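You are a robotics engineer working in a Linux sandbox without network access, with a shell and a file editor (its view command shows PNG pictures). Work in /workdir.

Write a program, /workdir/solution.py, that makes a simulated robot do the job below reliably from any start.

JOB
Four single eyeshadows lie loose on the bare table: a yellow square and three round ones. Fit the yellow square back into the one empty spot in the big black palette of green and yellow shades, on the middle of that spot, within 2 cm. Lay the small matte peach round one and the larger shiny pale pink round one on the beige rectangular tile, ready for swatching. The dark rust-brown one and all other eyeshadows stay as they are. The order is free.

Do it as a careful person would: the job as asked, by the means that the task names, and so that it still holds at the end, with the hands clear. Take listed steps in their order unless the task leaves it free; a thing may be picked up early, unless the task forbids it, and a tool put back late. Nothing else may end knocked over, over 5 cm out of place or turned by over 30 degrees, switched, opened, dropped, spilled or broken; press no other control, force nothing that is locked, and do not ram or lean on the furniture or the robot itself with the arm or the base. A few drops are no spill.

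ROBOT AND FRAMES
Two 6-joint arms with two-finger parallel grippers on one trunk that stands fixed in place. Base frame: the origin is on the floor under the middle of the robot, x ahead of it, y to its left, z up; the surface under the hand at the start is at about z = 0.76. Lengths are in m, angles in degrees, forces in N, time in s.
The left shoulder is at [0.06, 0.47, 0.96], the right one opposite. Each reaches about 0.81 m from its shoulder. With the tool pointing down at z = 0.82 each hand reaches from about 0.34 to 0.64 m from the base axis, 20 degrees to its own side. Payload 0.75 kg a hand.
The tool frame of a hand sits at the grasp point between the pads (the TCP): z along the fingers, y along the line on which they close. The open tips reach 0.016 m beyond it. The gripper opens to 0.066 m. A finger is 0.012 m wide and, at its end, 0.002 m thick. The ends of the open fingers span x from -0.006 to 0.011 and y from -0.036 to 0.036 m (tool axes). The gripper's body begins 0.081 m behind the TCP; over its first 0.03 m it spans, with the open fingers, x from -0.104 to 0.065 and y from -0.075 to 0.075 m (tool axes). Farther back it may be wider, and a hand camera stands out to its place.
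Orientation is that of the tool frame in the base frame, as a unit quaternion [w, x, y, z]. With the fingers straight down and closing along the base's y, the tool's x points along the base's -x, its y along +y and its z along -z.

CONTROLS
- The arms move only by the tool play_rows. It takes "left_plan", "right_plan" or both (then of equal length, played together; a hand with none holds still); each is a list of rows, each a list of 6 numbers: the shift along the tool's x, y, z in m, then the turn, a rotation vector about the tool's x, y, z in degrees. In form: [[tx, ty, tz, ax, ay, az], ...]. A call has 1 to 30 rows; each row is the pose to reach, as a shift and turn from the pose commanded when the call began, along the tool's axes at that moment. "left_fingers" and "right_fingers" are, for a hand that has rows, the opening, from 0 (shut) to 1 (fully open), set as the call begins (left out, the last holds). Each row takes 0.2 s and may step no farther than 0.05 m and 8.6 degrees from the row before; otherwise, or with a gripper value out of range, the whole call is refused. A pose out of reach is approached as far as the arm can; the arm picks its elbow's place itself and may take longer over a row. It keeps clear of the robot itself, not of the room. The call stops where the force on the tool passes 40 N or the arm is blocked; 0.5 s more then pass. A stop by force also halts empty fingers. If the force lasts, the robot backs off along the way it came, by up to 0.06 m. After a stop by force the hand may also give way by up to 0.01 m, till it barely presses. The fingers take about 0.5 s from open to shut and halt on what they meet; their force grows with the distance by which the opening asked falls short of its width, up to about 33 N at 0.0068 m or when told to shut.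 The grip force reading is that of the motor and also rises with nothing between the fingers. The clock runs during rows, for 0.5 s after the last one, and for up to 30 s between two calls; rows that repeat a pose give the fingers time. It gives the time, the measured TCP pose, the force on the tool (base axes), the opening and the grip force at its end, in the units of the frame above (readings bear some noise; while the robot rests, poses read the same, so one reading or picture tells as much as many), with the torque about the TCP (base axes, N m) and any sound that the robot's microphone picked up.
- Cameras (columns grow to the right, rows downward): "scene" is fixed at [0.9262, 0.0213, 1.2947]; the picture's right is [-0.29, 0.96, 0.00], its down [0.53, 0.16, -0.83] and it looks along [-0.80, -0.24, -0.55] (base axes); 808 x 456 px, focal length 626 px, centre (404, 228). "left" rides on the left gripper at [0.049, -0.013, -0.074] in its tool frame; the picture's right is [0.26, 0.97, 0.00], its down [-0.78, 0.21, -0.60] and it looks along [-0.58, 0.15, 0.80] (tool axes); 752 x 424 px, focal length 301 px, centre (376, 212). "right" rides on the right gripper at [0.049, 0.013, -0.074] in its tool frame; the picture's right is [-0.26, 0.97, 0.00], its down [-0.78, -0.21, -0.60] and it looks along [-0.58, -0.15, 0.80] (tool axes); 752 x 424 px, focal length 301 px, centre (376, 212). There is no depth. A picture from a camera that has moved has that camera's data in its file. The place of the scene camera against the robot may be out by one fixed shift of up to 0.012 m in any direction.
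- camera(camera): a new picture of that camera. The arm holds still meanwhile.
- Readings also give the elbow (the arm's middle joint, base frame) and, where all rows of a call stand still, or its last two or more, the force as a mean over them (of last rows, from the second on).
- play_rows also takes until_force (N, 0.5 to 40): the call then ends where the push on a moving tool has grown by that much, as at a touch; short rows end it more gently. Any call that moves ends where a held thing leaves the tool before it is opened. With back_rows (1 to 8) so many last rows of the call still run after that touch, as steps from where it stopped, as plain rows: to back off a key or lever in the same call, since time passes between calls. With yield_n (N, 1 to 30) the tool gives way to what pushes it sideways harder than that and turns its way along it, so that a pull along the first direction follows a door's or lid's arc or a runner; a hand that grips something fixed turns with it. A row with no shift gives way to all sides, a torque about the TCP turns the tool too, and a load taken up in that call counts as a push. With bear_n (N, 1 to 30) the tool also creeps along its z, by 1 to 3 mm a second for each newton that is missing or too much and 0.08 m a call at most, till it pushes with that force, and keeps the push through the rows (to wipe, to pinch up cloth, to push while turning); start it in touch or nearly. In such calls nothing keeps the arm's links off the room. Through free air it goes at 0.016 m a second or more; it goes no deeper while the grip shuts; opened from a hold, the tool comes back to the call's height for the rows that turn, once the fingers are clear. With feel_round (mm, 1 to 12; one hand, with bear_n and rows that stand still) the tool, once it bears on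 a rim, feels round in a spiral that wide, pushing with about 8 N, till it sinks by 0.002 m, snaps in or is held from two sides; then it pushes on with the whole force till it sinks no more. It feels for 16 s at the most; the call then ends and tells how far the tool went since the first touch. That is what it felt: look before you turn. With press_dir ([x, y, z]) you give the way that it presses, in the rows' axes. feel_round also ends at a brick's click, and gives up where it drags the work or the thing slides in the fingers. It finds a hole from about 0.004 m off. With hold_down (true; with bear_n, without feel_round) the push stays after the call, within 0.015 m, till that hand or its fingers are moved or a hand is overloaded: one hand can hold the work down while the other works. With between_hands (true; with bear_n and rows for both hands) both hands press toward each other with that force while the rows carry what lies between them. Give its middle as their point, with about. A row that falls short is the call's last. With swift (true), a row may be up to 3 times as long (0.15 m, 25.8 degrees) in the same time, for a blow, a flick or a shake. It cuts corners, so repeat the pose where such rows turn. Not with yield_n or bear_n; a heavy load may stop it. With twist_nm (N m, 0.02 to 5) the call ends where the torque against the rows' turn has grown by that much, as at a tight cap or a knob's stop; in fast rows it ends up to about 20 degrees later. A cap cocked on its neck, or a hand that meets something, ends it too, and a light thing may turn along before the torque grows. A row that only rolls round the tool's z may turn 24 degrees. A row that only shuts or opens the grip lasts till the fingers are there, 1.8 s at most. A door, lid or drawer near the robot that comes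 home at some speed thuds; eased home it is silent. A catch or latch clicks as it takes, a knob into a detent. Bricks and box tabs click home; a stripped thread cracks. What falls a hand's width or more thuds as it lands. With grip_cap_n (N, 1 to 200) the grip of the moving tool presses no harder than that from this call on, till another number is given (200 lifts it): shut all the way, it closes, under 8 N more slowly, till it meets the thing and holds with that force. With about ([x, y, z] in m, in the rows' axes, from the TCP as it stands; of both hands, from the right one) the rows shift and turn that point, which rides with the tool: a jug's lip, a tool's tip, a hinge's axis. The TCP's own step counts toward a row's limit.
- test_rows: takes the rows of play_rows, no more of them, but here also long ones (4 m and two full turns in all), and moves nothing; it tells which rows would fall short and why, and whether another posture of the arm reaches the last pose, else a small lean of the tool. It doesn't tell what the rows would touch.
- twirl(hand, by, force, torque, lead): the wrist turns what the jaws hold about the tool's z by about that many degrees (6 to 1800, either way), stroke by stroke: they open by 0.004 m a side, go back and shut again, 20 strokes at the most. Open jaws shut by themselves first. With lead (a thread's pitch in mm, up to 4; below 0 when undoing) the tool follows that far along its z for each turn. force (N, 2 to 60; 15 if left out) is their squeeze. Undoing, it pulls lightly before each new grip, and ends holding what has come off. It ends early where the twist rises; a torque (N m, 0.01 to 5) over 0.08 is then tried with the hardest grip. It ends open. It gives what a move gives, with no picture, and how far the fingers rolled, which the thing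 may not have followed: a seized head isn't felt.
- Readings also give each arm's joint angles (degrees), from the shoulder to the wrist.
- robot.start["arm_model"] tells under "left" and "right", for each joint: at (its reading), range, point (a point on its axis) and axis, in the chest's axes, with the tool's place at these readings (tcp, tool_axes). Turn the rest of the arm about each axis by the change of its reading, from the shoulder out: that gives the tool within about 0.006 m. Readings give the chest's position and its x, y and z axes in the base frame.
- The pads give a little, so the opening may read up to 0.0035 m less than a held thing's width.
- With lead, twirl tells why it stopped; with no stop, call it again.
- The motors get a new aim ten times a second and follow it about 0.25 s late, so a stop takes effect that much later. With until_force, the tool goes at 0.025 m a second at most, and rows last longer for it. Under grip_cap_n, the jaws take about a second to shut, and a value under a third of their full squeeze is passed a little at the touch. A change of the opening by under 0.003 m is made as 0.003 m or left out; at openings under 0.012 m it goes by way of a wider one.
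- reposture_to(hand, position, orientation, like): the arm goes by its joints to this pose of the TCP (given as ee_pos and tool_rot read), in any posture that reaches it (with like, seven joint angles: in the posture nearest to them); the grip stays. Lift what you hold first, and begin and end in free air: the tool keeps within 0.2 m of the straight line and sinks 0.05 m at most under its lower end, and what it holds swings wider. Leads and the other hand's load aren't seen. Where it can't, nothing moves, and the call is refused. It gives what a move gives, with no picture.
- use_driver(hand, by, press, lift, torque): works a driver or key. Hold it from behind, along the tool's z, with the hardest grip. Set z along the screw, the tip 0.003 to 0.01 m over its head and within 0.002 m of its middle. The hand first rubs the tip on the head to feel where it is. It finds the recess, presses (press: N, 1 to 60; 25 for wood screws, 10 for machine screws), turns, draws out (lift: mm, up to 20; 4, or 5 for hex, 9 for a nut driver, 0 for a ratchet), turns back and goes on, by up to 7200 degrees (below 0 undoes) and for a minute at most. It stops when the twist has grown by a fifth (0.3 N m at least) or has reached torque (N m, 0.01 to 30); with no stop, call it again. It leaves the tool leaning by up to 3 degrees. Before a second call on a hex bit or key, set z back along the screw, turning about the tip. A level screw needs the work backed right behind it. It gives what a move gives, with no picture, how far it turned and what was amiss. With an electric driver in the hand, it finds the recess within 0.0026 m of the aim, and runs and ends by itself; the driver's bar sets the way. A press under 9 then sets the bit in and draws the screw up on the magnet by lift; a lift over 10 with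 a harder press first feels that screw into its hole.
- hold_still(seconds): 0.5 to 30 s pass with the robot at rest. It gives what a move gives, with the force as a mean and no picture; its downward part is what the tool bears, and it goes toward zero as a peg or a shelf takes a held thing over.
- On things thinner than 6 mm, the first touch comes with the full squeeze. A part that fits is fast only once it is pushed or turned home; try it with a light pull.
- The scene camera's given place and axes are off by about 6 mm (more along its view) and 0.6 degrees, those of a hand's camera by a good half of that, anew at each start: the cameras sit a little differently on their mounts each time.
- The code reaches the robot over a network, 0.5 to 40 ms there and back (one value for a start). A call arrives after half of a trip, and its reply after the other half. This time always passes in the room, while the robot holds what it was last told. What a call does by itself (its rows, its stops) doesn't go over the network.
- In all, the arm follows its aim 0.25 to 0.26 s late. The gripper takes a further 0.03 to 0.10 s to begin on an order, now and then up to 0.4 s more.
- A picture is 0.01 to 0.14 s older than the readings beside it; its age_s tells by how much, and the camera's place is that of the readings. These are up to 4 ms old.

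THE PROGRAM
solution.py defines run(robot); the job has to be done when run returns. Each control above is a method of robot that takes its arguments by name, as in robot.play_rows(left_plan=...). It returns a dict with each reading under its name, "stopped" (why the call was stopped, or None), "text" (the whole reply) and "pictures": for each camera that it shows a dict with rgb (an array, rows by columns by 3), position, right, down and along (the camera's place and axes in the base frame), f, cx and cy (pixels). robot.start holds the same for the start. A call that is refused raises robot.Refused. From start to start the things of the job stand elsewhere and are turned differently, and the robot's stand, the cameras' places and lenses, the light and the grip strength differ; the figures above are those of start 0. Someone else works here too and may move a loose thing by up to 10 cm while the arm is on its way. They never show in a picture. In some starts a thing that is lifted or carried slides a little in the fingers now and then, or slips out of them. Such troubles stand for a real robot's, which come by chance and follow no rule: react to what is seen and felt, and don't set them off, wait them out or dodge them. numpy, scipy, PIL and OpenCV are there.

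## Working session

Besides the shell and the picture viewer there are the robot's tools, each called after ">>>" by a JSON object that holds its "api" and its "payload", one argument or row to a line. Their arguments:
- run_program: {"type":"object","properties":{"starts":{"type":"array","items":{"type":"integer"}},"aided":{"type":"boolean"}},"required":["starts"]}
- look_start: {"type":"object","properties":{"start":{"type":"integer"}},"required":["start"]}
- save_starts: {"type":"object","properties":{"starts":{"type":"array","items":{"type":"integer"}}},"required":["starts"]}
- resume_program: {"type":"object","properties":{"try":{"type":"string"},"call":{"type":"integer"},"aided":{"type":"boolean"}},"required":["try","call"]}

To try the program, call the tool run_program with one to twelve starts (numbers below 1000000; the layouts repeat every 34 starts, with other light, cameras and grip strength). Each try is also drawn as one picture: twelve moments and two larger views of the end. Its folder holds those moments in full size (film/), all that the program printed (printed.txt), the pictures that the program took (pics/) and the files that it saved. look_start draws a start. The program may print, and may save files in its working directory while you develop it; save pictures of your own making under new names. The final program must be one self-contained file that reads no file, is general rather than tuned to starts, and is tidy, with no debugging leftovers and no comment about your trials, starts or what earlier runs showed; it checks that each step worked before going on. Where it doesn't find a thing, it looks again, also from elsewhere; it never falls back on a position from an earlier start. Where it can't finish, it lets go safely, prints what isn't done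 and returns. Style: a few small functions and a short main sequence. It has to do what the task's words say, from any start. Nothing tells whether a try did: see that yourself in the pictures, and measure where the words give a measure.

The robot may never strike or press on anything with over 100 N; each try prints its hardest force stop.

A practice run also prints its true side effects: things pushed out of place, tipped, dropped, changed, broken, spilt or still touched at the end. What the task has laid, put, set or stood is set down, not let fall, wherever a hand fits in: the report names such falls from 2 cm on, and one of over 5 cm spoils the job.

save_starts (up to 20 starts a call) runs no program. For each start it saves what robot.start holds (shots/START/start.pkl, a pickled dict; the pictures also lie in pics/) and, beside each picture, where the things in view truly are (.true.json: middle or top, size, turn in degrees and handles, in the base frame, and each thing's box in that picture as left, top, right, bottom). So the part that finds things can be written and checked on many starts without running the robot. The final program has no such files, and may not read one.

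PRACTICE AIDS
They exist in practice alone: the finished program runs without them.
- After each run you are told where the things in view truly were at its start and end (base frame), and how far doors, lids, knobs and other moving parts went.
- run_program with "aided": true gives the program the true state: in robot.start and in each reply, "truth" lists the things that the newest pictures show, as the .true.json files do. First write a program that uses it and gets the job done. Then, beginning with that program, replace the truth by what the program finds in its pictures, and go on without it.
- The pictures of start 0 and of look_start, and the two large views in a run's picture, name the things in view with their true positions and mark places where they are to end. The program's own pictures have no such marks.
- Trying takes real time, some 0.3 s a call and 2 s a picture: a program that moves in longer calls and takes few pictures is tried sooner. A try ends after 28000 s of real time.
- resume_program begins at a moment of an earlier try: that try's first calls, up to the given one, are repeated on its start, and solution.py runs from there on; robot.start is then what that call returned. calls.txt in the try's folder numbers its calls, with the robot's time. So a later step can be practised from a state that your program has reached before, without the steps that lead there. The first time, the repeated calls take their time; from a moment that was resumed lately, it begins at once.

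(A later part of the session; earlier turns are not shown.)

```bash
cd /workdir && ls -la . src tmp runs && cat src/main.py
```

```text
.:
total 40
drwxr-xr-x  8 agent agent 4096 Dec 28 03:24 .
drwxr-xr-x 22 root  root  4096 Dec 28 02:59 ..
drwxr-xr-x  2 agent agent 4096 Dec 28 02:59 pics
drwxr-xr-x  6 agent agent 4096 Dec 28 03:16 runs
drwxr-xr-x 42 agent agent 4096 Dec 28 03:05 shots
-rw-r--r--  1 agent agent 4831 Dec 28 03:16 solution.py
drwxr-xr-x  2 agent agent 4096 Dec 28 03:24 src
drwxr-xr-x  3 agent agent 4096 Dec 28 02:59 start0
drwxr-xr-x  2 agent agent 4096 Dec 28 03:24 tmp

runs:
total 24
drwxr-xr-x 6 agent agent 4096 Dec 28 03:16 .
drwxr-xr-x 8 agent agent 4096 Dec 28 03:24 ..
drwxr-xr-x 4 agent agent 4096 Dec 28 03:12 003_start0
drwxr-xr-x 4 agent agent 4096 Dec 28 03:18 004_start1
drwxr-xr-x 4 agent agent 4096 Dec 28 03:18 004_start2
drwxr-xr-x 4 agent agent 4096 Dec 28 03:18 004_start3

src:
total 28
drwxr-xr-x 2 agent agent  4096 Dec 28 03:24 .
drwxr-xr-x 8 agent agent  4096 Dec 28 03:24 ..
-rw-r--r-- 1 agent agent 19085 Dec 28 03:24 main.py

tmp:
total 4536
drwxr-xr-x 2 agent agent    4096 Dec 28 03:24 .
drwxr-xr-x 8 agent agent    4096 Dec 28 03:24 ..
-rw-r--r-- 1 agent agent 1777092 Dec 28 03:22 a.png
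-rw-r--r-- 1 agent agent 2822011 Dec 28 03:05 b.png
-rw-r--r-- 1 agent agent     107 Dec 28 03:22 col.py
-rw-r--r-- 1 agent agent    3031 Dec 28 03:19 finger.py
-rw-r--r-- 1 agent agent    2994 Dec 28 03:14 fit0.py
-rw-r--r-- 1 agent agent    1064 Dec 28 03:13 kin.py
-rw-r--r-- 1 agent agent    1860 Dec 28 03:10 lib0.py
-rw-r--r-- 1 agent agent    3746 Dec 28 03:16 lib1.py
-rw-r--r-- 1 agent agent     807 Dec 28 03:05 mont.py
-rw-r--r-- 1 agent agent    1219 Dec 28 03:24 t1.py
-rw-r--r-- 1 agent agent    1011 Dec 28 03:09 truth.py
"""Fits the loose yellow eyeshadow into its palette and lays the two pale round ones on the tile.

The scene camera tells what lies where. Each hand then closes in by its own camera: the outline
of a pan shows how the hand is really tilted and how high it is, and the outline of the fingers
shows where the camera sits. Lengths are in m and angles in radians.
"""
from dataclasses import dataclass

import cv2
import numpy as np
from scipy.ndimage import gaussian_filter1d, map_coordinates
from scipy.optimize import least_squares, minimize
from scipy.spatial.transform import Rotation

TABLE = 0.76
RADIUS, PAN_HEIGHT = 0.013, 0.0035          # half the width of a pan, and its height
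PAN_TOP = TABLE + PAN_HEIGHT
TILE_SIZE, TILE_TOP = np.array([0.10, 0.07]), TABLE + 0.007
PALETTE_TOP = TABLE + 0.0075                # of the pans in the palette
WORK_AREA = np.array([[0.18, -0.60], [0.80, 0.36]])
CARRY = TABLE + 0.026                       # low, so that a pan that slips comes to no harm

TIP = np.array([0, 0, 0.016])               # the fingertips in the tool frame
FULL_OPENING = 0.066
ARM_SPAN, HAND_LENGTH = 0.588, 0.216        # shoulder to wrist with a bent elbow; wrist to tips
REACH = 0.605                               # from the shoulder, with the hand nearly upright
JOINTS = [0, 1, 3, 4, 5, 6]
FRICTION = np.radians([0.18, 1.1, 0.45, 0.15, 0.4, 0.3])    # how far a joint trails its command
SAG = np.radians([0, -0.9, 0.45, 0, -0.45, 0])


class Setback(Exception):
    """A step did not work out, and the table has to be looked at afresh."""


@dataclass
class Thing:
    kind: str                               # "square", "round" or "tile"
    xy: np.ndarray
    yaw: float = 0.0
    paleness: float = 1.0                   # blue over red


def note(*args):
    pass


# ---------------------------------------------------------------- geometry

def length(vector):
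    return np.linalg.norm(vector, axis=-1)


def direction(angle):
    return np.stack([np.cos(angle), np.sin(angle)], -1)


def bearing(vector):
    return np.arctan2(vector[1], vector[0])


def wrap(angle, period):
    return (angle + period / 2) % period - period / 2


def turn(vector):
    return Rotation.from_rotvec(vector).as_matrix()


def turn_between(start, end):
    return Rotation.from_matrix(end @ start.T).as_rotvec()


def hand_axes(heading, lean=0.0):
    """Tool axes with the fingers down, leaning along the heading and closing across it."""
    return turn([0, 0, heading]) @ turn([0, np.pi - lean, 0])


def box_distance(points, centre, yaw, half):
    """Signed distance of points from a rectangle."""
    over = np.abs((points - centre) @ turn([0, 0, yaw])[:2, :2]) - half
    return length(np.maximum(over, 0)) + np.minimum(over.max(-1), 0)


# ---------------------------------------------------------------- pictures

class View:
    """A picture, the pose of its camera and the pixels that the fingers leave free."""

    def __init__(self, picture):
        self.rgb = np.asarray(picture["rgb"], np.float32)
        self.position = np.array(picture["position"], float)
        axes = np.array([picture[name] for name in ("right", "down", "along")]).T
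        self.axes = Rotation.from_matrix(axes).as_matrix()
        self.focal = picture["f"]
        self.middle = np.array([picture["cx"], picture["cy"]]) - 0.5
        self.free = np.ones(self.rgb.shape[:2], np.uint8)
        self.pivot = self.position.copy()

    def project(self, points):
        local = (points - self.position) @ self.axes
        return self.middle + self.focal * local[..., :2] / np.maximum(local[..., 2:], 1e-4)

    def pixels(self, xy, z):
        return self.project(np.concatenate([xy, np.full_like(xy[..., :1], z)], -1))

    def corrected(self, correction):
        """The camera's pose after a tilt about x and y round the pivot, and a rise."""
        tilt = turn([correction[0], correction[1], 0])
        return self.pivot + tilt @ (self.position - self.pivot) + [0, 0, correction[2]], tilt @ self.axes

    def correct(self, correction):
        self.position, self.axes = self.corrected(correction)
        self.pivot = self.pivot + [0, 0, correction[2]]

    def ground(self, pixels, z, correction=(0, 0, 0)):
        position, axes = self.corrected(correction)
        rays = np.c_[(pixels - self.middle) / self.focal, np.ones(len(pixels))] @ axes.T
        return position[:2] + rays[:, :2] * (z - position[2]) / rays[:, 2:]

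    def hide(self, points, margin):
        hull = cv2.convexHull(self.project(points).clip(-5000, 5000).astype(np.int32))
        cv2.fillPoly(self.free, [hull], 0)
        cv2.polylines(self.free, [hull], True, 0, 2 * margin)

    def plan(self, area, z, step):
        """The area seen from straight above: its colours, where it is seen, and each pixel's place."""
        xy = np.stack(np.meshgrid(*[np.arange(low, high, step) for low, high in area.T], indexing="ij"), -1)
        pixels = self.pixels(xy, z).astype(np.float32)
        seen = cv2.remap(self.free, pixels, None, cv2.INTER_NEAREST) > 0
        return cv2.remap(self.rgb, pixels, None, cv2.INTER_LINEAR), seen, xy


def sample(image, pixels, order=1):
    return map_coordinates(image, [pixels[..., 1], pixels[..., 0]], order=order)


def around(centre, half):
    return np.array([centre - half, centre + half])


def warmth(rgb):
    """High on the pans and the tile, low on the dark table and in its bluish glare."""
    return rgb[..., 0] - 0.4 * rgb[..., 2]


def identify(contour, rgb, seen, xy):
    """The pan or tile that a bright patch in a plan of 1 mm a pixel is, or None."""
    area = cv2.contourArea(contour)
    if not 330 < area < 9500 or area < 0.92 * cv2.contourArea(cv2.convexHull(contour)):
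        return None
    points = contour[:, 0, ::-1].astype(np.float32)
    centre, sides, degrees = cv2.minAreaRect(points)
    inside = cv2.drawContours(np.zeros(seen.shape, np.uint8), [contour], 0, 1, -1)
    border = (cv2.dilate(inside, np.ones((9, 9))) > cv2.dilate(inside, np.ones((5, 5))))
    colour = np.median(rgb[inside > 0], axis=0)
    if seen[border].mean() < 0.9 or warmth(colour) < np.percentile(warmth(rgb[border]), 70) + 25:
        return None
    place = xy[0, 0] + 0.001 * np.array(centre)
    if np.all(np.abs(0.001 * np.sort(sides)[::-1] / TILE_SIZE - 1) < 0.16) and area > 0.88 * np.prod(sides):
        return Thing("tile", place, np.radians(degrees + 90 * (sides[1] > sides[0])))
    if min(sides) < 20 or max(sides) > 33:
        return None
    spokes = (points - centre) @ [1, 1j]
    corners = np.mean((np.abs(spokes) / np.abs(spokes).mean() - 1) * (spokes / np.abs(spokes)) ** 4)
    square = abs(corners) > 0.03 and colour[1] > 0.75 * colour[0]
    return Thing("square" if square else "round", place, np.angle(-corners) / 4, colour[2] / colour[0])


def spot(view, area):
    """The pans and tiles that stand out from the table at several levels of brightness."""
    rgb, seen, xy = view.plan(area, PAN_TOP, 0.001)
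    warm = cv2.GaussianBlur(warmth(rgb), (0, 0), 0.7)
    disc = cv2.getStructuringElement(cv2.MORPH_ELLIPSE, (7, 7))
    groups = []
    for level in range(30, 200, 8):
        mask = cv2.morphologyEx(((warm > level) & seen).astype(np.uint8), cv2.MORPH_OPEN, disc)
        for contour in cv2.findContours(mask, cv2.RETR_EXTERNAL, cv2.CHAIN_APPROX_NONE)[0]:
            thing = identify(contour, rgb, seen, xy)
            if thing:
                group = next((g for g in groups if length(g[0].xy - thing.xy) < 0.008
                              and (g[0].kind == "tile") == (thing.kind == "tile")), None)
                groups.append([thing]) if group is None else group.append(thing)
    return [group[len(group) // 2] for group in groups if len(group) > 1]


def outline(shape, square, offsets):
    """Points across the rim of a pan (x, y, yaw): 72 places round it, by the outward offsets."""
    index = np.arange(72)
    angles = shape[2] + (index // 18 * np.pi / 2 if square else index * np.pi / 36)
    along = (index % 18 / 8.5 - 1) * 0.8 * RADIUS * square
    feet = shape[:2] + direction(angles + np.pi / 2) * along[:, None]
    return feet[:, None] + direction(angles)[:, None] * (RADIUS + offsets)[:, None]


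def rim_pixels(view, shape, square, z, width):
    """Where the picture falls off most steeply, going outward across the rim of a pan."""
    pixels = view.pixels(outline(shape, square, np.linspace(-width, width, 41)), z)
    pixels = pixels[sample(view.free, pixels, 0).all(1)]
    if not len(pixels):
        return np.zeros((0, 2))
    spacing = length(pixels[:, 1] - pixels[:, 0])
    bright = sample(view.rgb @ np.float32([0.6, 0.4, 0]), pixels)
    fall = -gaussian_filter1d(bright, 0.5 / np.median(spacing), axis=1, order=1) / spacing[:, None]
    rows, best = np.arange(len(fall)), fall[:, 1:-1].argmax(1) + 1
    before, peak, after = (fall[rows, best + k] for k in (-1, 0, 1))
    part = np.clip(0.5 * (before - after) / np.minimum(before - 2 * peak + after, -1e-6), -1, 1)
    found = pixels[rows, best] + part[:, None] * (pixels[rows, best + 1] - pixels[rows, best])
    return found[(peak > 6) & (best > 1) & (best < 39)]


def fit_pans(view, shapes, square, z, doubt=(0.04, 0.04, 0.005)):
    """Fits pans (x, y, yaw) with level tops at height z, and corrects the view to agree with them.

    Gives the pans whose rims were found, and the correction (tilt about x and y, rise).
    """
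    shapes, total = np.array(shapes, float).reshape(-1, 3), np.zeros(3)
    for width, tolerance in ((0.0035, 0.001), (0.002, 0.0005), (0.0012, 0.0004)):
        rims = [rim_pixels(view, shape, square, z, width) for shape in shapes]
        shapes, rims = shapes[[len(rim) > 30 for rim in rims]], [rim for rim in rims if len(rim) > 30]
        if not rims:
            break
        owner = np.repeat(np.arange(len(rims)), [len(rim) for rim in rims])
        pixels, centres = np.concatenate(rims), view.pixels(shapes[:, :2], z)

        def placed(x):
            return np.c_[view.ground(centres, z, x[:3]), shapes[:, 2]] + x[3:].reshape(-1, 3) * [1, 1, square]

        def misfit(x):
            points, pans = view.ground(pixels, z, x[:3]), placed(x)
            gaps = (box_distance(points, pans[0, :2], pans[0, 2], RADIUS) if square
                    else length(points - pans[owner, :2]) - RADIUS)
            gaps = np.sign(gaps) * np.sqrt(np.log1p((gaps / 0.0002) ** 2))
            return np.r_[0.5 * gaps, (total + x[:3]) / doubt, x[3:]]

        x = least_squares(misfit, np.zeros(3 + shapes.size), method="lm", x_scale=0.001, max_nfev=600).x
        close = np.abs(misfit(x)[:len(owner)]) < 0.5 * np.sqrt(np.log1p((tolerance / 0.0002) ** 2))
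        shapes = placed(x)[np.bincount(owner, close) > 30]
        view.correct(x[:3])
        total += x[:3]
    return shapes, total


# ---------------------------------------------------------------- arms

def finger_edges(opening):
    """The straight edges of the fingers' outline in the tool frame: start, end and the way out."""
    edges = []
    for side in (-1, 1):
        near, far, back = (np.array([x, side * (opening / 2 + y), TIP[2]])
                           for x, y in ((0.0048, 0), (-0.0048, 0), (0.0048, 0.0018)))
        edges += [(near, far, [0, -side, 0]),
                  (far, far + [-0.0123, side * 0.0036, -0.035], [0, -side, 0]),
                  (back, back + [0.004, side * 0.0075, -0.018], [1, 0, 0])]
    return np.array(edges)


class Arm:
    """One arm. Its poses are those of the fingertips, corrected by what its camera has seen."""

    MOUNTS = np.stack(np.meshgrid(*[np.linspace(-0.008, 0.008, 27)] * 3), -1).reshape(-1, 3)

    def __init__(self, robot, side):
        self.robot, self.side = robot, side
        model, chest = robot.start["arm_model"][side], np.array(robot.start["chest position"])
        self.rest = np.radians(model["at"])[JOINTS]
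        self.points = np.array(model["point"])[JOINTS] + chest
        self.spindles = np.array(model["axis"])[JOINTS]
        self.rest_pose = model["tcp"] + chest, Rotation.from_matrix(np.transpose(model["tool_axes"])).as_matrix()
        self.shoulder = self.points[1]
        self.tilt = np.eye(3)               # true against read orientation, turning with the shoulder
        self.offset = np.zeros(3)           # true against read position
        self.mount_votes = -0.5 * (length(self.MOUNTS) / 0.01) ** 2
        self.sag = SAG.copy()
        self.read(robot.start)
        self.command = self.joints.copy()
        self.study_fingers(View(robot.start["pictures"][side]))

    def forward(self, joints):
        """The TCP's position and axes at these joint angles, and their Jacobian."""
        axes, shift, spindles, points = np.eye(3), np.zeros(3), [], []
        for point, spindle, angle in zip(self.points, self.spindles, joints - self.rest):
            spindles.append(axes @ spindle)
            points.append(axes @ point + shift)
            axes = axes @ turn(spindle * angle)
            shift = points[-1] - axes @ point
        position = axes @ self.rest_pose[0] + shift
        return position, axes @ self.rest_pose[1], np.c_[np.cross(spindles, position - points), spindles].T

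    def inverse(self, position, axes, joints):
        for _ in range(20):
            reached, turned, jacobian = self.forward(joints)
            error = np.r_[position - reached, turn_between(turned, axes)]
            if length(error) < 1e-5:
                break
            joints = joints + np.linalg.solve(jacobian.T @ jacobian + 1e-5 * np.eye(6), jacobian.T @ error)
        return joints

    def read(self, reply):
        self.tcp = np.array(reply[self.side + "_ee_pos"])
        self.tool = Rotation.from_quat(np.roll(reply[self.side + "_tool_rot"], -1)).as_matrix()
        self.opening = reply[self.side + "_width"]
        self.joints = self.inverse(self.tcp, self.tool, np.radians(reply[self.side + "_joint angles"])[JOINTS])

    def facing(self, place):
        return bearing(place[:2] - self.shoulder[:2])

    def distance(self, place):
        return length(place[..., :2] - self.shoulder[:2])

    def tilt_at(self, place):
        swing = turn([0, 0, self.facing(place)])
        return swing @ self.tilt @ swing.T

    @property
    def axes(self):
        return self.tilt_at(self.tcp) @ self.tool

    @property
    def tip(self):
        return self.tcp + self.offset + self.axes @ TIP

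    def correct(self, correction):
        tip, swing = self.tip, turn([0, 0, self.facing(self.tcp)])
        self.tilt = swing.T @ turn([correction[0], correction[1], 0]) @ swing @ self.tilt
        self.offset += tip + [0, 0, correction[2]] - self.tip

    def lean_for(self, tip, heading):
        """The least lean along the heading with which the fingertips get there."""
        for lean in np.radians(np.arange(0, 40)):
            fingers = self.tilt_at(tip).T @ hand_axes(heading, lean)[:, 2]
            if length(tip - self.offset - HAND_LENGTH * fingers - self.shoulder) < ARM_SPAN:
                return lean
        return np.inf

    def play(self, commands, opening):
        position, axes, _ = self.forward(self.command)
        rows = [np.r_[(p - position) @ axes, np.degrees(turn_between(axes, a) @ axes)].tolist()
                for p, a, _ in map(self.forward, commands)]
        fingers = {} if opening is None else {self.side + "_fingers": opening / FULL_OPENING}
        reply = self.robot.play_rows(**{self.side + "_plan": rows}, **fingers)
        self.read(reply)
        self.command = commands[-1]
        if reply["stopped"]:
            self.command = self.joints + self.sag
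            raise Setback(reply["stopped"])

    def move(self, tip, heading, lean=0.0, opening=None, step=0.025, touching=False):
        """Takes the fingertips along a straight line, leading each joint by its friction."""
        lean = max(lean, self.lean_for(tip, heading))
        if np.isinf(lean):
            raise Setback("out of reach")
        axes = hand_axes(heading, lean)
        shift = tip - axes @ TIP - self.offset - self.tcp
        swing = turn_between(self.tool, self.tilt_at(tip).T @ axes)
        count = int(max(length(shift) / step, length(swing) / 0.08)) + 1
        path = [self.joints]
        for part in np.arange(1, count + 1) / count:
            path.append(self.inverse(self.tcp + part * shift, turn(part * swing) @ self.tool, path[-1]))
        lead = FRICTION * np.clip(np.diff(path, axis=0) * count / np.radians(0.1), -1, 1)
        commands = list(path[1:] + self.sag + lead)
        commands.append(commands[-1])
        for first in range(0, len(commands), 30):
            self.play(commands[first:first + 30], opening)
        if not touching:
            self.sag += 0.4 * (path[-1] - self.joints)
        note("move", self.side, tip, np.degrees([heading, lean]), "err", 1e3 * (self.tip - tip), "w", self.opening)

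    def set_fingers(self, opening):
        self.play([self.command] * 3, opening)

    def study_fingers(self, view):
        """Each picture votes for the places of the camera from which the fingers' edges fit it."""
        shade = np.log(cv2.GaussianBlur(view.rgb.mean(2), (0, 0), 1.0) + 20)
        for start, end, outward in finger_edges(self.opening):
            points = self.tcp + np.linspace(start, end, 10) @ self.tool.T
            ends = view.project(points[[0, -1]])
            across = direction(bearing(ends[1] - ends[0]) + np.pi / 2)
            across *= 1.5 * np.sign(across @ (view.project(points[0] + 0.001 * self.tool @ outward) - ends[0]))
            pixels = view.project(points - (self.MOUNTS @ self.tool.T)[:, None])
            rise = sample(shade, pixels + across) - sample(shade, pixels - across)
            self.mount_votes += np.tanh(rise / 0.25).clip(-0.2, 1).sum(1)

    def look(self):
        view = View(self.robot.camera(camera=self.side)["pictures"][self.side])
        if self.opening > 2 * RADIUS + 0.006:
            self.study_fingers(view)
        weights = np.exp((self.mount_votes - self.mount_votes.max()) / 2)
        mount = self.tool @ (weights @ self.MOUNTS) / weights.sum()
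        tilt = self.tilt_at(self.tcp)
        view.position = self.tcp + self.offset + tilt @ (view.position + mount - self.tcp)
        view.axes, view.pivot = tilt @ view.axes, self.tip
        for side in (-1, 1):
            finger = [[x, side * (self.opening / 2 + y), z] for x, y, z in (
                (0.005, 0, 0.016), (-0.005, 0, 0.016), (0.005, 0.002, 0.016), (-0.028, 0.006, -0.05),
                (0.02, 0.006, -0.05), (0.022, 0.04, -0.045), (-0.028, 0.04, -0.05))]
            view.hide(self.tip + (finger - TIP) @ self.axes.T, 3)
        note("look", self.side, view, 1e3 * self.tool.T @ mount)
        return view

    def rise(self, z, opening=None):
        axes = self.axes
        self.move(np.r_[self.tip[:2], z], bearing(-axes[:, 0]), np.arcsin(-axes[2, 0] * -1).clip(0), opening)

    def park(self):
        if self.tip[2] < TABLE + 0.1:
            self.rise(TABLE + 0.12)
        self.move(np.array([0.30, 0.55 * np.sign(self.shoulder[1]), TABLE + 0.24]), 0.0, opening=FULL_OPENING)
```

```bash
cd /workdir && cat solution.py && cat tmp/truth.py tmp/mont.py tmp/t1.py
```

```text
import numpy as np
from scipy.spatial.transform import Rotation as Rot
J=[0,1,3,4,5,6]
class Kin:
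    def __init__(s,start,side):
        m=start['arm_model'][side]; s.q0=np.radians(m['at'])[J]; s.pt=np.array(m['point'])[J]+[0,0,0.96]
        s.ax=np.array(m['axis'])[J]; s.ax/=np.linalg.norm(s.ax,axis=1)[:,None]
        s.p0=np.array(m['tcp'])+[0,0,0.96]; s.R0=Rot.from_matrix(np.array(m['tool_axes']).T).as_matrix()
    def fk(s,q):
        R=np.eye(3); t=np.zeros(3); A=[];P=[]
        for k in range(6):
            A.append(R@s.ax[k]); P.append(R@s.pt[k]+t)
            Rk=Rot.from_rotvec(s.ax[k]*(q[k]-s.q0[k])).as_matrix()
            t=R@(s.pt[k]-Rk@s.pt[k])+t; R=R@Rk
        p=R@s.p0+t; A=np.array(A)
        return p,R@s.R0,np.vstack([np.cross(A,p-np.array(P)).T,A.T])
    def ik(s,p,R,q):
        q=q.copy()
        for _ in range(30):
            pp,RR,Jm=s.fk(q); e=np.r_[p-pp,Rot.from_matrix(R@RR.T).as_rotvec()]
            q+=np.clip(np.linalg.solve(Jm.T@Jm+1e-8*np.eye(6),Jm.T@e),-.3,.3)
            if abs(e).max()<1e-6: break
        return q
import pickle
LOG=[]
def quat(q): return Rot.from_quat([q[1],q[2],q[3],q[0]]).as_matrix()
DOWN=np.diag([-1.,1,-1])
def down(yaw=0,lean=0): return Rot.from_euler('z',yaw,degrees=True).as_matrix()@Rot.from_euler('y',-lean,degrees=True).as_matrix()@DOWN
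H=np.radians([0.18,1.1,0.45,0.15,0.4,0.3]); C0=np.radians([0,-1.0,0.45,0,-0.45,0]); S=np.array([1,1,1,1,-1,1.])
class Arm:
    def __init__(s,robot,side):
        s.robot,s.side=robot,side; s.K=Kin(robot.start,side); s.read(robot.start); s.qc=s.q.copy(); s.c=C0.copy()
    def read(s,r):
        s.r=r; s.p=np.array(r[s.side+'_ee_pos']); s.R=quat(r[s.side+'_tool_rot']); s.w=r[s.side+'_width']
        s.q=s.K.ik(s.p,s.R,np.radians(r[s.side+'_joint angles'])[J])
    def play(s,qs,f=None,tag='',**kw):
        for i in range(0,len(qs),30):
            p0,R0,_=s.K.fk(s.qc); rows=[]
            for q in qs[i:i+30]:
                p,R,_=s.K.fk(q); rows.append(list(map(float,np.r_[R0.T@(p-p0),Rot.from_matrix(R0.T@R).as_rotvec(degrees=True)])))
            a={s.side+'_plan':rows}
            if f is not None: a[s.side+'_fingers']=f
            r=s.robot.play_rows(**a,**kw); s.read(r); s.qc=q.copy()
            LOG.append(dict(kind='move',tag=tag,side=s.side,qc=s.qc.copy(),q=s.q.copy(),r=r))
        return r
    def line(s,p,R,step=0.025):
        w=Rot.from_matrix(R@s.R.T).as_rotvec(); n=max(1,int(np.ceil(max(np.linalg.norm(p-s.p)/step,np.linalg.norm(w)/0.09))))
        qs=[s.q]
        for k in range(1,n+1): qs.append(s.K.ik(s.p+(p-s.p)*k/n,Rot.from_rotvec(w*k/n).as_matrix()@s.R,qs[-1]))
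        return qs
    def go(s,p,R,f=None,tag='',step=0.025,**kw):
        p=np.array(p,float); qs=s.line(p,R,step)
        cs=[b+s.c+H*np.clip((b-a)/np.radians(0.1),-1,1) for a,b in zip(qs,qs[1:])]
        s.play(cs+[cs[-1]],f,tag,**kw); s.rep(tag,p,R)
    def settle(s,p,R,f=None,tag='',n=4,back=0.5,hold=2):
        p=np.array(p,float); q=s.K.ik(p,R,s.q); d=np.radians(back)*S
        b=q-d+s.c-H*S; e=q+s.c+H*S; m=q-d+s.c+H*S
        cs=[b,b]+[m+(e-m)*k/n for k in range(n+1)]+[e]*hold
        s.play(cs,f,tag); s.c=s.qc-s.q-H*S; s.rep(tag,p,R)
    def rep(s,tag,p,R):
        r=s.r;print(tag,'t=%.1f'%r['clock'],np.round(p,4),'err',np.round((s.p-p)*1e3,1),'rot',np.round(Rot.from_matrix(s.R@R.T).as_rotvec(degrees=True),2),'qc-q',np.round(np.degrees(s.qc-s.q),2),'F',r[s.side+'_ft_force'],'w',s.w,r['stopped'] or '')
    def pic(s,cam=None,tag=''):
        r=s.robot.camera(camera=cam or s.side); LOG.append(dict(kind='pic',tag=tag,side=s.side,r=r,p=s.p.copy(),R=s.R.copy(),w=s.w)); return r
def dump(): pickle.dump(LOG,open('log.pkl','wb'))
def thing(r,name): 
    for t in r['truth']:
        if name in t['name']: return t
def run(robot):
    rng=np.random.default_rng(0)
    a=Arm(robot,'right'); l=Arm(robot,'left')
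    g=np.array(thing(robot.start,'gap')['top']); t=np.array(thing(robot.start,'tile')['centre'])
    l.go([0.3,0.3,1.0],down(0))
    a.go(t+[0,0,0.12],down(0),f=0.7); a.pic(tag='tile_hi')
    a.go(t+[0.01,0,0.045],down(0)); a.pic(tag='tile')
    a.go(t+[0.01,0,0.045],down(0),f=0.35); a.pic(tag='tile')
    a.go(g+[-0.05,0,0.05],down(0),f=0.4,tag='go')
    a.go(g+[0,0,0.045],down(0),tag='go')
    for k in range(14):
        p=g+[0,0,0.04]+rng.uniform(-1,1,3)*0.002
        a.settle(p,down(rng.uniform(-2,2)),tag='settle')
        if k%3==0: a.pic(tag='settle')
    for k in range(3):
        p=g+[0,0,0.04]+rng.uniform(-1,1,3)*0.002
        a.settle(p,down(0),tag='settle'); a.settle(p,down(0),tag='settle')
        a.settle(p-[0,0,0.007],down(0),tag='lower')
    for k in range(8):
        p=g+[0,0,0.04]+rng.uniform(-1,1,3)*0.003
        a.go(p,down(0),tag='go')
    a.pic(tag='go')
    for k in range(3):
        a.read(robot.hold_still(seconds=2)); a.rep('hold',p,down(0))
    dump()
import json,pickle,numpy as np
N={'yellow':'square light lemon matte eyeshadow','gap':'gap among the yellow eyeshadows','peach':'round peach matte eyeshadow','pink':'round salmon metallic eyeshadow','rust':'round dusty rust matte eyeshadow','tile':'swatch tile'}
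def truth(s):
    T={}
    for c in ['scene','right','left']:
        for t in json.load(open(f'/workdir/shots/{s}/pics/000_{c}.true.json'))['things']: T[t['name']]=t
    return {k:T.get(n) for k,n in N.items()},T
def start(s): return pickle.load(open(f'/workdir/shots/{s}/start.pkl','rb'))
import cv2
def proj(p,P):
    d=np.asarray(P,float)-p['position']; z=d@p['along']
    return np.stack([p['cx']+p['f']*(d@p['right'])/z,p['cy']+p['f']*(d@p['down'])/z],-1)
def ortho(p,x0,x1,y0,y1,z,res=0.001,interp=cv2.INTER_CUBIC):
    xs=np.arange(x1,x0,-res); ys=np.arange(y1,y0,-res)
    X,Y=np.meshgrid(xs,ys,indexing='ij')
    uv=proj(p,np.stack([X,Y,np.full_like(X,z)],-1)).astype(np.float32)
    return cv2.remap(p['rgb'],uv[...,0],uv[...,1],interp)
import cv2, numpy as np, sys
def mont(files, out, cols=2, scale=1.0, labels=None):
    ims=[cv2.imread(f) if isinstance(f,str) else f for f in files]
    h=max(i.shape[0] for i in ims); w=max(i.shape[1] for i in ims)
    rows=(len(ims)+cols-1)//cols
    M=np.zeros((rows*h,cols*w,3),np.uint8)
    for k,i in enumerate(ims):
        i=i.copy()
        if labels: cv2.putText(i,str(labels[k]),(5,18),0,0.6,(0,255,0),2)
        M[k//cols*h:k//cols*h+i.shape[0],k%cols*w:k%cols*w+i.shape[1]]=i
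    if scale!=1: M=cv2.resize(M,None,fx=scale,fy=scale,interpolation=cv2.INTER_AREA if scale<1 else cv2.INTER_CUBIC)
    cv2.imwrite(out,M)
if __name__=='__main__':
    mont(sys.argv[3:],sys.argv[1],int(sys.argv[2]),labels=[f.split('/')[-3][-12:]+'/'+f.split('/')[-1] if f.count('/')>1 else f for f in sys.argv[3:]])
import sys,time; sys.path[:0]=['/workdir/tmp','/workdir/src']
from truth import *
from main import *
np.set_printoptions(precision=2,suppress=True,linewidth=200)
class R: pass
for s in range(40):
    d=start(s); T,A=truth(s); v=View(d['pictures']['scene']); t0=time.time()
    gx=T['gap']['top'][0]; area=WORK_AREA.copy(); area[1,0]=gx-0.02
    th=spot(v,area); dt=time.time()-t0
    if T['rust'] is None: T['rust']={'centre':np.array(T['gap']['top'])+[-.221,.09,0],'yaw':0}
    o=f'{s:2d} {dt:.1f}s '; used=set()
    for k,kind in(('yellow','square'),('peach','round'),('pink','round'),('rust','round'),('tile','tile')):
        c=[(length(t.xy-T[k]['centre'][:2]),i) for i,t in enumerate(th) if t.kind==kind]
        if c and min(c)[0]<0.03:
            e,i=min(c); used.add(i); o+=f"{k[:2]} {e*1e3:2.0f} "+(f"{th[i].paleness:.2f}" if kind=='round' else f"{np.degrees(wrap(th[i].yaw-np.radians(T[k]['yaw']+90),np.pi/2 if kind=='square' else np.pi)):3.0f}")+' | '
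        else: o+=k+' MISSING | '
    r=R(); r.start=d
    for side in('right','left'):
        a=Arm(r,side); o+=str(a.MOUNTS[a.mount_votes.argmax()]*1e3)+'%.0f '%a.mount_votes.max()
    print(o,[(t.kind,t.xy) for i,t in enumerate(th) if i not in used])
```

```bash
cd /workdir && cat tmp/fit0.py tmp/lib1.py tmp/finger.py; ls runs/004_start1 runs/004_start1/pics; python tmp/t1.py | head -12
```

```text
import numpy as np, cv2, pickle
from scipy.spatial.transform import Rotation as Rot
from scipy.ndimage import map_coordinates
from scipy.optimize import least_squares
class View:
    def __init__(s,p):
        s.rgb=p['rgb']; s.t=np.array(p['position'],float); s.R=Rot.from_matrix(np.array([p['right'],p['down'],p['along']]).T).as_matrix()
        s.f=p['f']; s.c=np.array([p['cx'],p['cy']])-0.5
        s.g=s.rgb.astype(np.float32).mean(2)
    def pix(s,xy,z):
        P=np.concatenate([xy,np.broadcast_to(z,xy.shape[:-1])[...,None]],-1); d=(P-s.t)@s.R
        return s.c+s.f*d[...,:2]/np.maximum(d[...,2:],1e-6)
    def rays(s,uv): return np.concatenate([(uv-s.c)/s.f,np.ones(uv.shape[:-1]+(1,))],-1)@s.R.T
    def hit(s,uv,z):
        d=s.rays(uv); return s.t[:2]+d[...,:2]*((z-s.t[2])/d[...,2:])
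    def ortho(s,c,half,z,res):
        a=np.arange(-half,half,res); xy=np.stack(np.meshgrid(c[0]+a,c[1]+a,indexing='ij'),-1)
        uv=s.pix(xy,z).astype(np.float32); return cv2.remap(s.rgb,uv[...,0],uv[...,1],cv2.INTER_LINEAR),xy
def edges(v,c,z,w,r=0.013,n=72):
    a=np.arange(n)*2*np.pi/n; d=np.c_[np.cos(a),np.sin(a)]; o=np.linspace(-w,w,41)
    uv=v.pix(c+d[:,None]*(r+o)[None,:,None],z)
    g=map_coordinates(v.g,[uv[...,1],uv[...,0]],order=1,cval=np.nan)
    from scipy.ndimage import gaussian_filter1d
    px=np.linalg.norm(uv[:,1]-uv[:,0],axis=1)
    D=-gaussian_filter1d(g,0.5/np.median(px),axis=1,order=1)/px[:,None]
    ok=np.isfinite(D).all(1); D=np.nan_to_num(D)
    k=D[:,1:-1].argmax(1)+1; i=np.arange(n)
    a_,b_,c_=D[i,k-1],D[i,k],D[i,k+1]; s=np.clip(0.5*(a_-c_)/np.minimum(a_-2*b_+c_,-1e-6),-1,1)
    ok&=(b_>8)&(k>1)&(k<39)
    return (uv[i,k]+s[:,None]*(uv[i,k+1]-uv[i,k-1])/2)[ok]
def fit(v,cs,z,ws=(0.003,0.0015,0.001),r=0.013):
    cs=np.array(cs,float)
    for w in ws:
        E=[edges(v,c,z,w) for c in cs]; keep=[len(e)>40 for e in E]
        E=[e for e,k in zip(E,keep) if k]; cs=cs[keep]
        if not len(cs): return cs,None
        idx=np.concatenate([[i]*len(e) for i,e in enumerate(E)]); rays=v.rays(np.concatenate(E))
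        def pts(x,rays):
            d=Rot.from_rotvec([x[0],x[1],0]).apply(rays); return v.t[:2]+d[:,:2]*((z-v.t[2]-x[2])/d[:,2:])
        cr=v.rays(v.pix(cs,z))
        def res(x):
            c=pts(x,cr)+x[3:].reshape(-1,2)
            return (np.linalg.norm(pts(x,rays)-c[idx],axis=1)-r)/0.0001
        o=least_squares(res,np.zeros(3+2*len(cs)),loss='cauchy',x_scale=1e-3); x=o.x
        cs=pts(x,cr)+x[3:].reshape(-1,2); v.R=Rot.from_rotvec([x[0],x[1],0]).as_matrix()@v.R; v.t[2]+=x[2]
        inl=np.array([(abs(o.fun[idx==i])<2.5).sum() for i in range(len(cs))])
        if w!=ws[0]: cs=cs[inl>45]
    return cs,np.median(abs(o.fun))*0.1
def hough(v,c,half,z):
    im,xy=v.ortho(c,half,z,0.0005); g=cv2.GaussianBlur(im.max(2),(0,0),1)
    C=cv2.HoughCircles(g,cv2.HOUGH_GRADIENT_ALT,1,30,param1=150,param2=0.75,minRadius=21,maxRadius=31)
    if C is None: return np.zeros((0,2)),im
    C=C[0]; return xy[0,0]+C[:,[1,0]]*0.0005,im
import numpy as np
from scipy.spatial.transform import Rotation as Rot
J=[0,1,3,4,5,6]
class Kin:
    def __init__(s,start,side):
        m=start['arm_model'][side]; s.q0=np.radians(m['at'])[J]; s.pt=np.array(m['point'])[J]+[0,0,0.96]
        s.ax=np.array(m['axis'])[J]; s.ax/=np.linalg.norm(s.ax,axis=1)[:,None]
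        s.p0=np.array(m['tcp'])+[0,0,0.96]; s.R0=Rot.from_matrix(np.array(m['tool_axes']).T).as_matrix()
    def fk(s,q):
        R=np.eye(3); t=np.zeros(3); A=[];P=[]
        for k in range(6):
            A.append(R@s.ax[k]); P.append(R@s.pt[k]+t)
            Rk=Rot.from_rotvec(s.ax[k]*(q[k]-s.q0[k])).as_matrix()
            t=R@(s.pt[k]-Rk@s.pt[k])+t; R=R@Rk
        p=R@s.p0+t; A=np.array(A)
        return p,R@s.R0,np.vstack([np.cross(A,p-np.array(P)).T,A.T])
    def ik(s,p,R,q):
        q=q.copy()
        for _ in range(30):
            pp,RR,Jm=s.fk(q); e=np.r_[p-pp,Rot.from_matrix(R@RR.T).as_rotvec()]
            q+=np.clip(np.linalg.solve(Jm.T@Jm+1e-8*np.eye(6),Jm.T@e),-.3,.3)
            if abs(e).max()<1e-6: break
        return q
import pickle
LOG=[]
def quat(q): return Rot.from_quat([q[1],q[2],q[3],q[0]]).as_matrix()
DOWN=np.diag([-1.,1,-1])
def down(yaw=0,lean=0): return Rot.from_euler('z',yaw,degrees=True).as_matrix()@Rot.from_euler('y',-lean,degrees=True).as_matrix()@DOWN
H=np.radians([0.18,1.1,0.45,0.15,0.4,0.3]); C0=np.radians([0,-1.0,0.45,0,-0.45,0]); S=np.array([1,1,1,1,-1,1.])
class Arm:
    def __init__(s,robot,side):
        s.robot,s.side=robot,side; s.K=Kin(robot.start,side); s.read(robot.start); s.qc=s.q.copy(); s.c=C0.copy()
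    def read(s,r):
        s.r=r; s.p=np.array(r[s.side+'_ee_pos']); s.R=quat(r[s.side+'_tool_rot']); s.w=r[s.side+'_width']
        s.q=s.K.ik(s.p,s.R,np.radians(r[s.side+'_joint angles'])[J])
    def play(s,qs,f=None,tag='',**kw):
        for i in range(0,len(qs),30):
            p0,R0,_=s.K.fk(s.qc); rows=[]
            for q in qs[i:i+30]:
                p,R,_=s.K.fk(q); rows.append(list(map(float,np.r_[R0.T@(p-p0),Rot.from_matrix(R0.T@R).as_rotvec(degrees=True)])))
            a={s.side+'_plan':rows}
            if f is not None: a[s.side+'_fingers']=f
            r=s.robot.play_rows(**a,**kw); s.read(r); s.qc=q.copy()
            LOG.append(dict(kind='move',tag=tag,side=s.side,qc=s.qc.copy(),q=s.q.copy(),r=r))
        return r
    def line(s,p,R,step=0.025):
        w=Rot.from_matrix(R@s.R.T).as_rotvec(); n=max(1,int(np.ceil(max(np.linalg.norm(p-s.p)/step,np.linalg.norm(w)/0.09))))
        qs=[s.q]
        for k in range(1,n+1): qs.append(s.K.ik(s.p+(p-s.p)*k/n,Rot.from_rotvec(w*k/n).as_matrix()@s.R,qs[-1]))
        return qs
    def go(s,p,R,f=None,tag='',step=0.025,**kw):
        p=np.array(p,float); qs=s.line(p,R,step)
        cs=[b+s.c+H*np.clip((b-a)/np.radians(0.1),-1,1) for a,b in zip(qs,qs[1:])]
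        s.play(cs+[cs[-1]],f,tag,**kw); s.rep(tag,p,R)
    def settle(s,p,R,f=None,tag='',n=4,back=0.5,hold=2):
        p=np.array(p,float); q=s.K.ik(p,R,s.q); d=np.radians(back)*S
        b=q-d+s.c-H*S; e=q+s.c+H*S; m=q-d+s.c+H*S
        cs=[b,b]+[m+(e-m)*k/n for k in range(n+1)]+[e]*hold
        s.play(cs,f,tag); s.c=s.qc-s.q-H*S; s.rep(tag,p,R)
    def rep(s,tag,p,R):
        r=s.r;print(tag,'t=%.1f'%r['clock'],np.round(p,4),'err',np.round((s.p-p)*1e3,1),'rot',np.round(Rot.from_matrix(s.R@R.T).as_rotvec(degrees=True),2),'qc-q',np.round(np.degrees(s.qc-s.q),2),'F',r[s.side+'_ft_force'],'w',s.w,r['stopped'] or '')
    def pic(s,cam=None,tag=''):
        r=s.robot.camera(camera=cam or s.side); LOG.append(dict(kind='pic',tag=tag,side=s.side,r=r,p=s.p.copy(),R=s.R.copy(),w=s.w)); return r
def dump(): pickle.dump(LOG,open('log.pkl','wb'))
def thing(r,name): 
    for t in r['truth']:
        if name in t['name']: return t
import sys; sys.path.insert(0,'/workdir/tmp')
from fit0 import *
from truth import start
from lib1 import quat
from mont import mont
from scipy.ndimage import gaussian_filter
np.set_printoptions(precision=2,suppress=True,linewidth=200)
def segs(m,w):
    a,t,k1,k2,k3,k4=m; S=[]
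    for sg in(-1,1):
        y=sg*w/2; A=np.array([a,y,.016]); B=np.array([-a,y,.016]); A2=np.array([a,y+sg*t,.016])
        S+=[(A,B,-sg),(B,B+np.array([-k1,sg*k4,-1])*.035,-sg),(A2,A2+np.array([k2,sg*k3,-1])*.018,sg)]
    return S
def pr(P,t,R,f=301.3): d=(P-t)@R; return np.array([375.5,211.5])+f*d[...,:2]/d[...,2:]
if __name__=='__main__':
  D=[]
  for s in (1,2,3):
    L=pickle.load(open(f'runs/004_start{s}/log.pkl','rb'))
    for e in L:
        if e['kind']=='pic':
            v=View(e['r']['pictures']['right']); t=e['R'].T@(v.t-e['p']); R=e['R'].T@v.R
            if s==1: print(t*1e3)
            if e['tag'] in('tile','tile_hi','go'): D.append((s-1,v,t,R,e['w']))
  t0=np.mean([d[2] for d in D],0); R0=Rot.from_matrix([d[3] for d in D]).mean().as_matrix(); print(t0,Rot.from_matrix(R0).as_rotvec(degrees=True))
  obs={(0,.046):[(302.3,174.3),(313.5,199.5),(443.5,140.7),(446.3,168)],(0,.023):[(336,166.3),(345.3,192),(406.5,149.5)],(1,.046):[(293.5,173),(304.7,197),(427,140.3),(431.5,167)],(1,.023):[(325.3,165),(335,190),(392,148.7)]}
  def res(x):
    o=[]
    for (s,w),U in obs.items():
        w=w+x[7]
        P=np.array([[x[0],-w/2,.016],[-x[0],-w/2,.016],[x[0],w/2,.016],[-x[0],w/2,.016]])[:len(U)]
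        o+=list((pr(P,t0+x[1+3*s:4+3*s],R0)+.5-U).ravel())
    return o
  o=least_squares(res,np.r_[.005,np.zeros(7)]); print(o.x*1e3,o.fun)
  # edge fit
  m=np.array([o.x[0],.001,.2,.2,.35,0]); off=np.array([o.x[1:4],o.x[4:7],[0.001,-.001,.004]])
  for W in(10,5,3,2,2):
    O=[]
    for s,v,_,_,w in D:
        g=gaussian_filter(np.log(v.g+10),0.8)
        for k,(A,B,sg) in enumerate(segs(m,w)):
            a,b=pr(A,t0+off[s],R0),pr(B,t0+off[s],R0); n=np.array([(b-a)[1],-(b-a)[0]]); n*=sg/np.linalg.norm(n)*(1 if k%3<2 else 1)
            if n[0]*(1 if k in(0,1) else -1 if k in(3,4) else 0)<0 or (k in(2,5) and n[1]>0): n=-n
            for u in np.linspace(.1,.9,8 if k%3==0 else 25):
                oo=np.arange(-W,W+.01,.1); uv=a+(b-a)*u+oo[:,None]*n
                d=np.gradient(map_coordinates(g,[uv[:,1],uv[:,0]],order=3,prefilter=False)); j=d.argmax()
                if d[j]>.012 and 0<j<len(oo)-1: O.append((s,w,k,*uv[j]))
    O=np.array(O)
    def res2(x):
        r=np.zeros(len(O))
        for s in range(3):
          for w in np.unique(O[:,1]):
            for k,(A,B,sg) in enumerate(segs(x[:6],w)):
                i=(O[:,0]==s)&(O[:,1]==w)&(O[:,2]==k); a,b=pr(A,t0+x[6+3*s:9+3*s],R0),pr(B,t0+x[6+3*s:9+3*s],R0); n=np.array([(b-a)[1],-(b-a)[0]]); n/=np.linalg.norm(n)
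                r[i]=(O[i,3:]-a)@n
        return r
    o=least_squares(res2,np.r_[m,off.ravel()],loss='cauchy',f_scale=.5,x_scale='jac'); m=o.x[:6]; off=o.x[6:].reshape(3,3)
    print(len(O),np.median(abs(o.fun)),m*1e3,off.ravel()*1e3)
runs/004_start1:
calls.txt
film
film.png
log.pkl
pics
printed.txt
solution.py

runs/004_start1/pics:
000_left.json
000_left.png
000_right.json
000_right.png
000_scene.json
000_scene.png
004_right.json
004_right.png
006_right.json
006_right.png
008_right.json
008_right.png
013_right.json
013_right.png
018_right.json
018_right.png
023_right.json
023_right.png
028_right.json
028_right.png
033_right.json
033_right.png
057_right.json
057_right.png
 0 0.2s ye  9   1 | pe 13 0.61 | pi 11 0.54 | ru 12 0.34 | ti 11   0 | [-4.31  3.69  3.69]42 [-0.62 -1.23 -1.23]44  [('round', array([0.5 , 0.02])), ('round', array([ 0.5 , -0.04])), ('round', array([ 0.5 , -0.02])), ('round', array([ 0.49, -0.27])), ('round', array([ 0.49, -0.29]))]
 1 0.2s ye 11  -0 | pe  8 0.65 | pi 10 0.58 | ru  8 0.36 | ti  7  -0 | [-1.85  0.    4.31]42 [-7.38  0.    0.62]45  []
 2 0.1s ye 10  -0 | pe  7 0.62 | pi 11 0.57 | ru  9 0.37 | ti  8   0 | [-1.23  3.69 -0.62]45 [-1.85  1.85  3.08]37  [('round', array([ 0.5 , -0.29])), ('round', array([ 0.5 , -0.31]))]
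 3 0.2s ye 17  -0 | pe 19 0.65 | pi 17 0.57 | ru 17 0.36 | ti 18  -1 | [ 0.    1.23 -5.54]51 [-2.46  1.23 -1.23]34  [('round', array([0.5 , 0.02])), ('round', array([0.5 , 0.05])), ('round', array([0.49, 0.09])), ('round', array([ 0.5 , -0.01])), ('round', array([ 0.49, -0.27])), ('round', array([ 0.49, -0.29]))]
 4 0.1s ye 24  -0 | pe 21 0.60 | pi 24 0.55 | ru 23 0.35 | ti 23   1 | [-1.85  0.   -6.15]49 [-4.92  1.23 -2.46]36  [('round', array([ 0.49, -0.28])), ('round', array([ 0.49, -0.31]))]
 5 0.2s ye 18   1 | pe 17 0.90 | pi 14 0.57 | ru 18 0.34 | ti 18   0 | [-5.54 -0.62  0.62]50 [-6.15 -4.31  6.15]33  [('round', array([0.5 , 0.14])), ('round', array([0.5 , 0.18])), ('round', array([ 0.49, -0.17])), ('round', array([ 0.49, -0.2 ])), ('round', array([0.5 , 0.05])), ('round', array([0.5 , 0.08]))]
 6 0.2s ye  3  -0 | pe  9 0.70 | pi  4 0.65 | ru  5 0.40 | ti  8  -1 | [-0.62 -2.46 -2.46]44 [-0.62  1.23  3.08]37  []
 7 0.1s ye 17  -1 | pe 19 0.66 | pi 18 0.56 | rust MISSING | tile MISSING | [-1.23 -1.23 -1.85]50 [-3.69  2.46  1.23]32  []
 8 0.1s ye 16  -2 | pe 15 0.62 | pi 16 0.55 | ru 15 0.37 | ti 15  -1 | [-1.23 -1.23 -1.23]50 [ 0.   -3.69  0.62]40  []
 9 0.2s ye 12   1 | pe 19 0.60 | pi 11 0.53 | ru 14 0.34 | ti 17   1 | [-5.54  0.62  0.62]49 [-2.46  0.62  0.  ]37  []
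10 0.1s ye 11   0 | pe  8 0.62 | pi  4 0.57 | ru  9 0.37 | ti  5  -0 | [-4.31 -1.23 -1.85]44 [-4.92 -1.85  1.85]39  []
11 0.1s ye 16  -1 | pe 11 0.62 | pi 14 0.99 | ru 13 0.36 | ti 11  -0 | [-4.31  3.08  1.85]47 [-0.62  1.23  1.85]32  [('round', array([ 0.49, -0.3 ])), ('round', array([ 0.49, -0.27]))]
```

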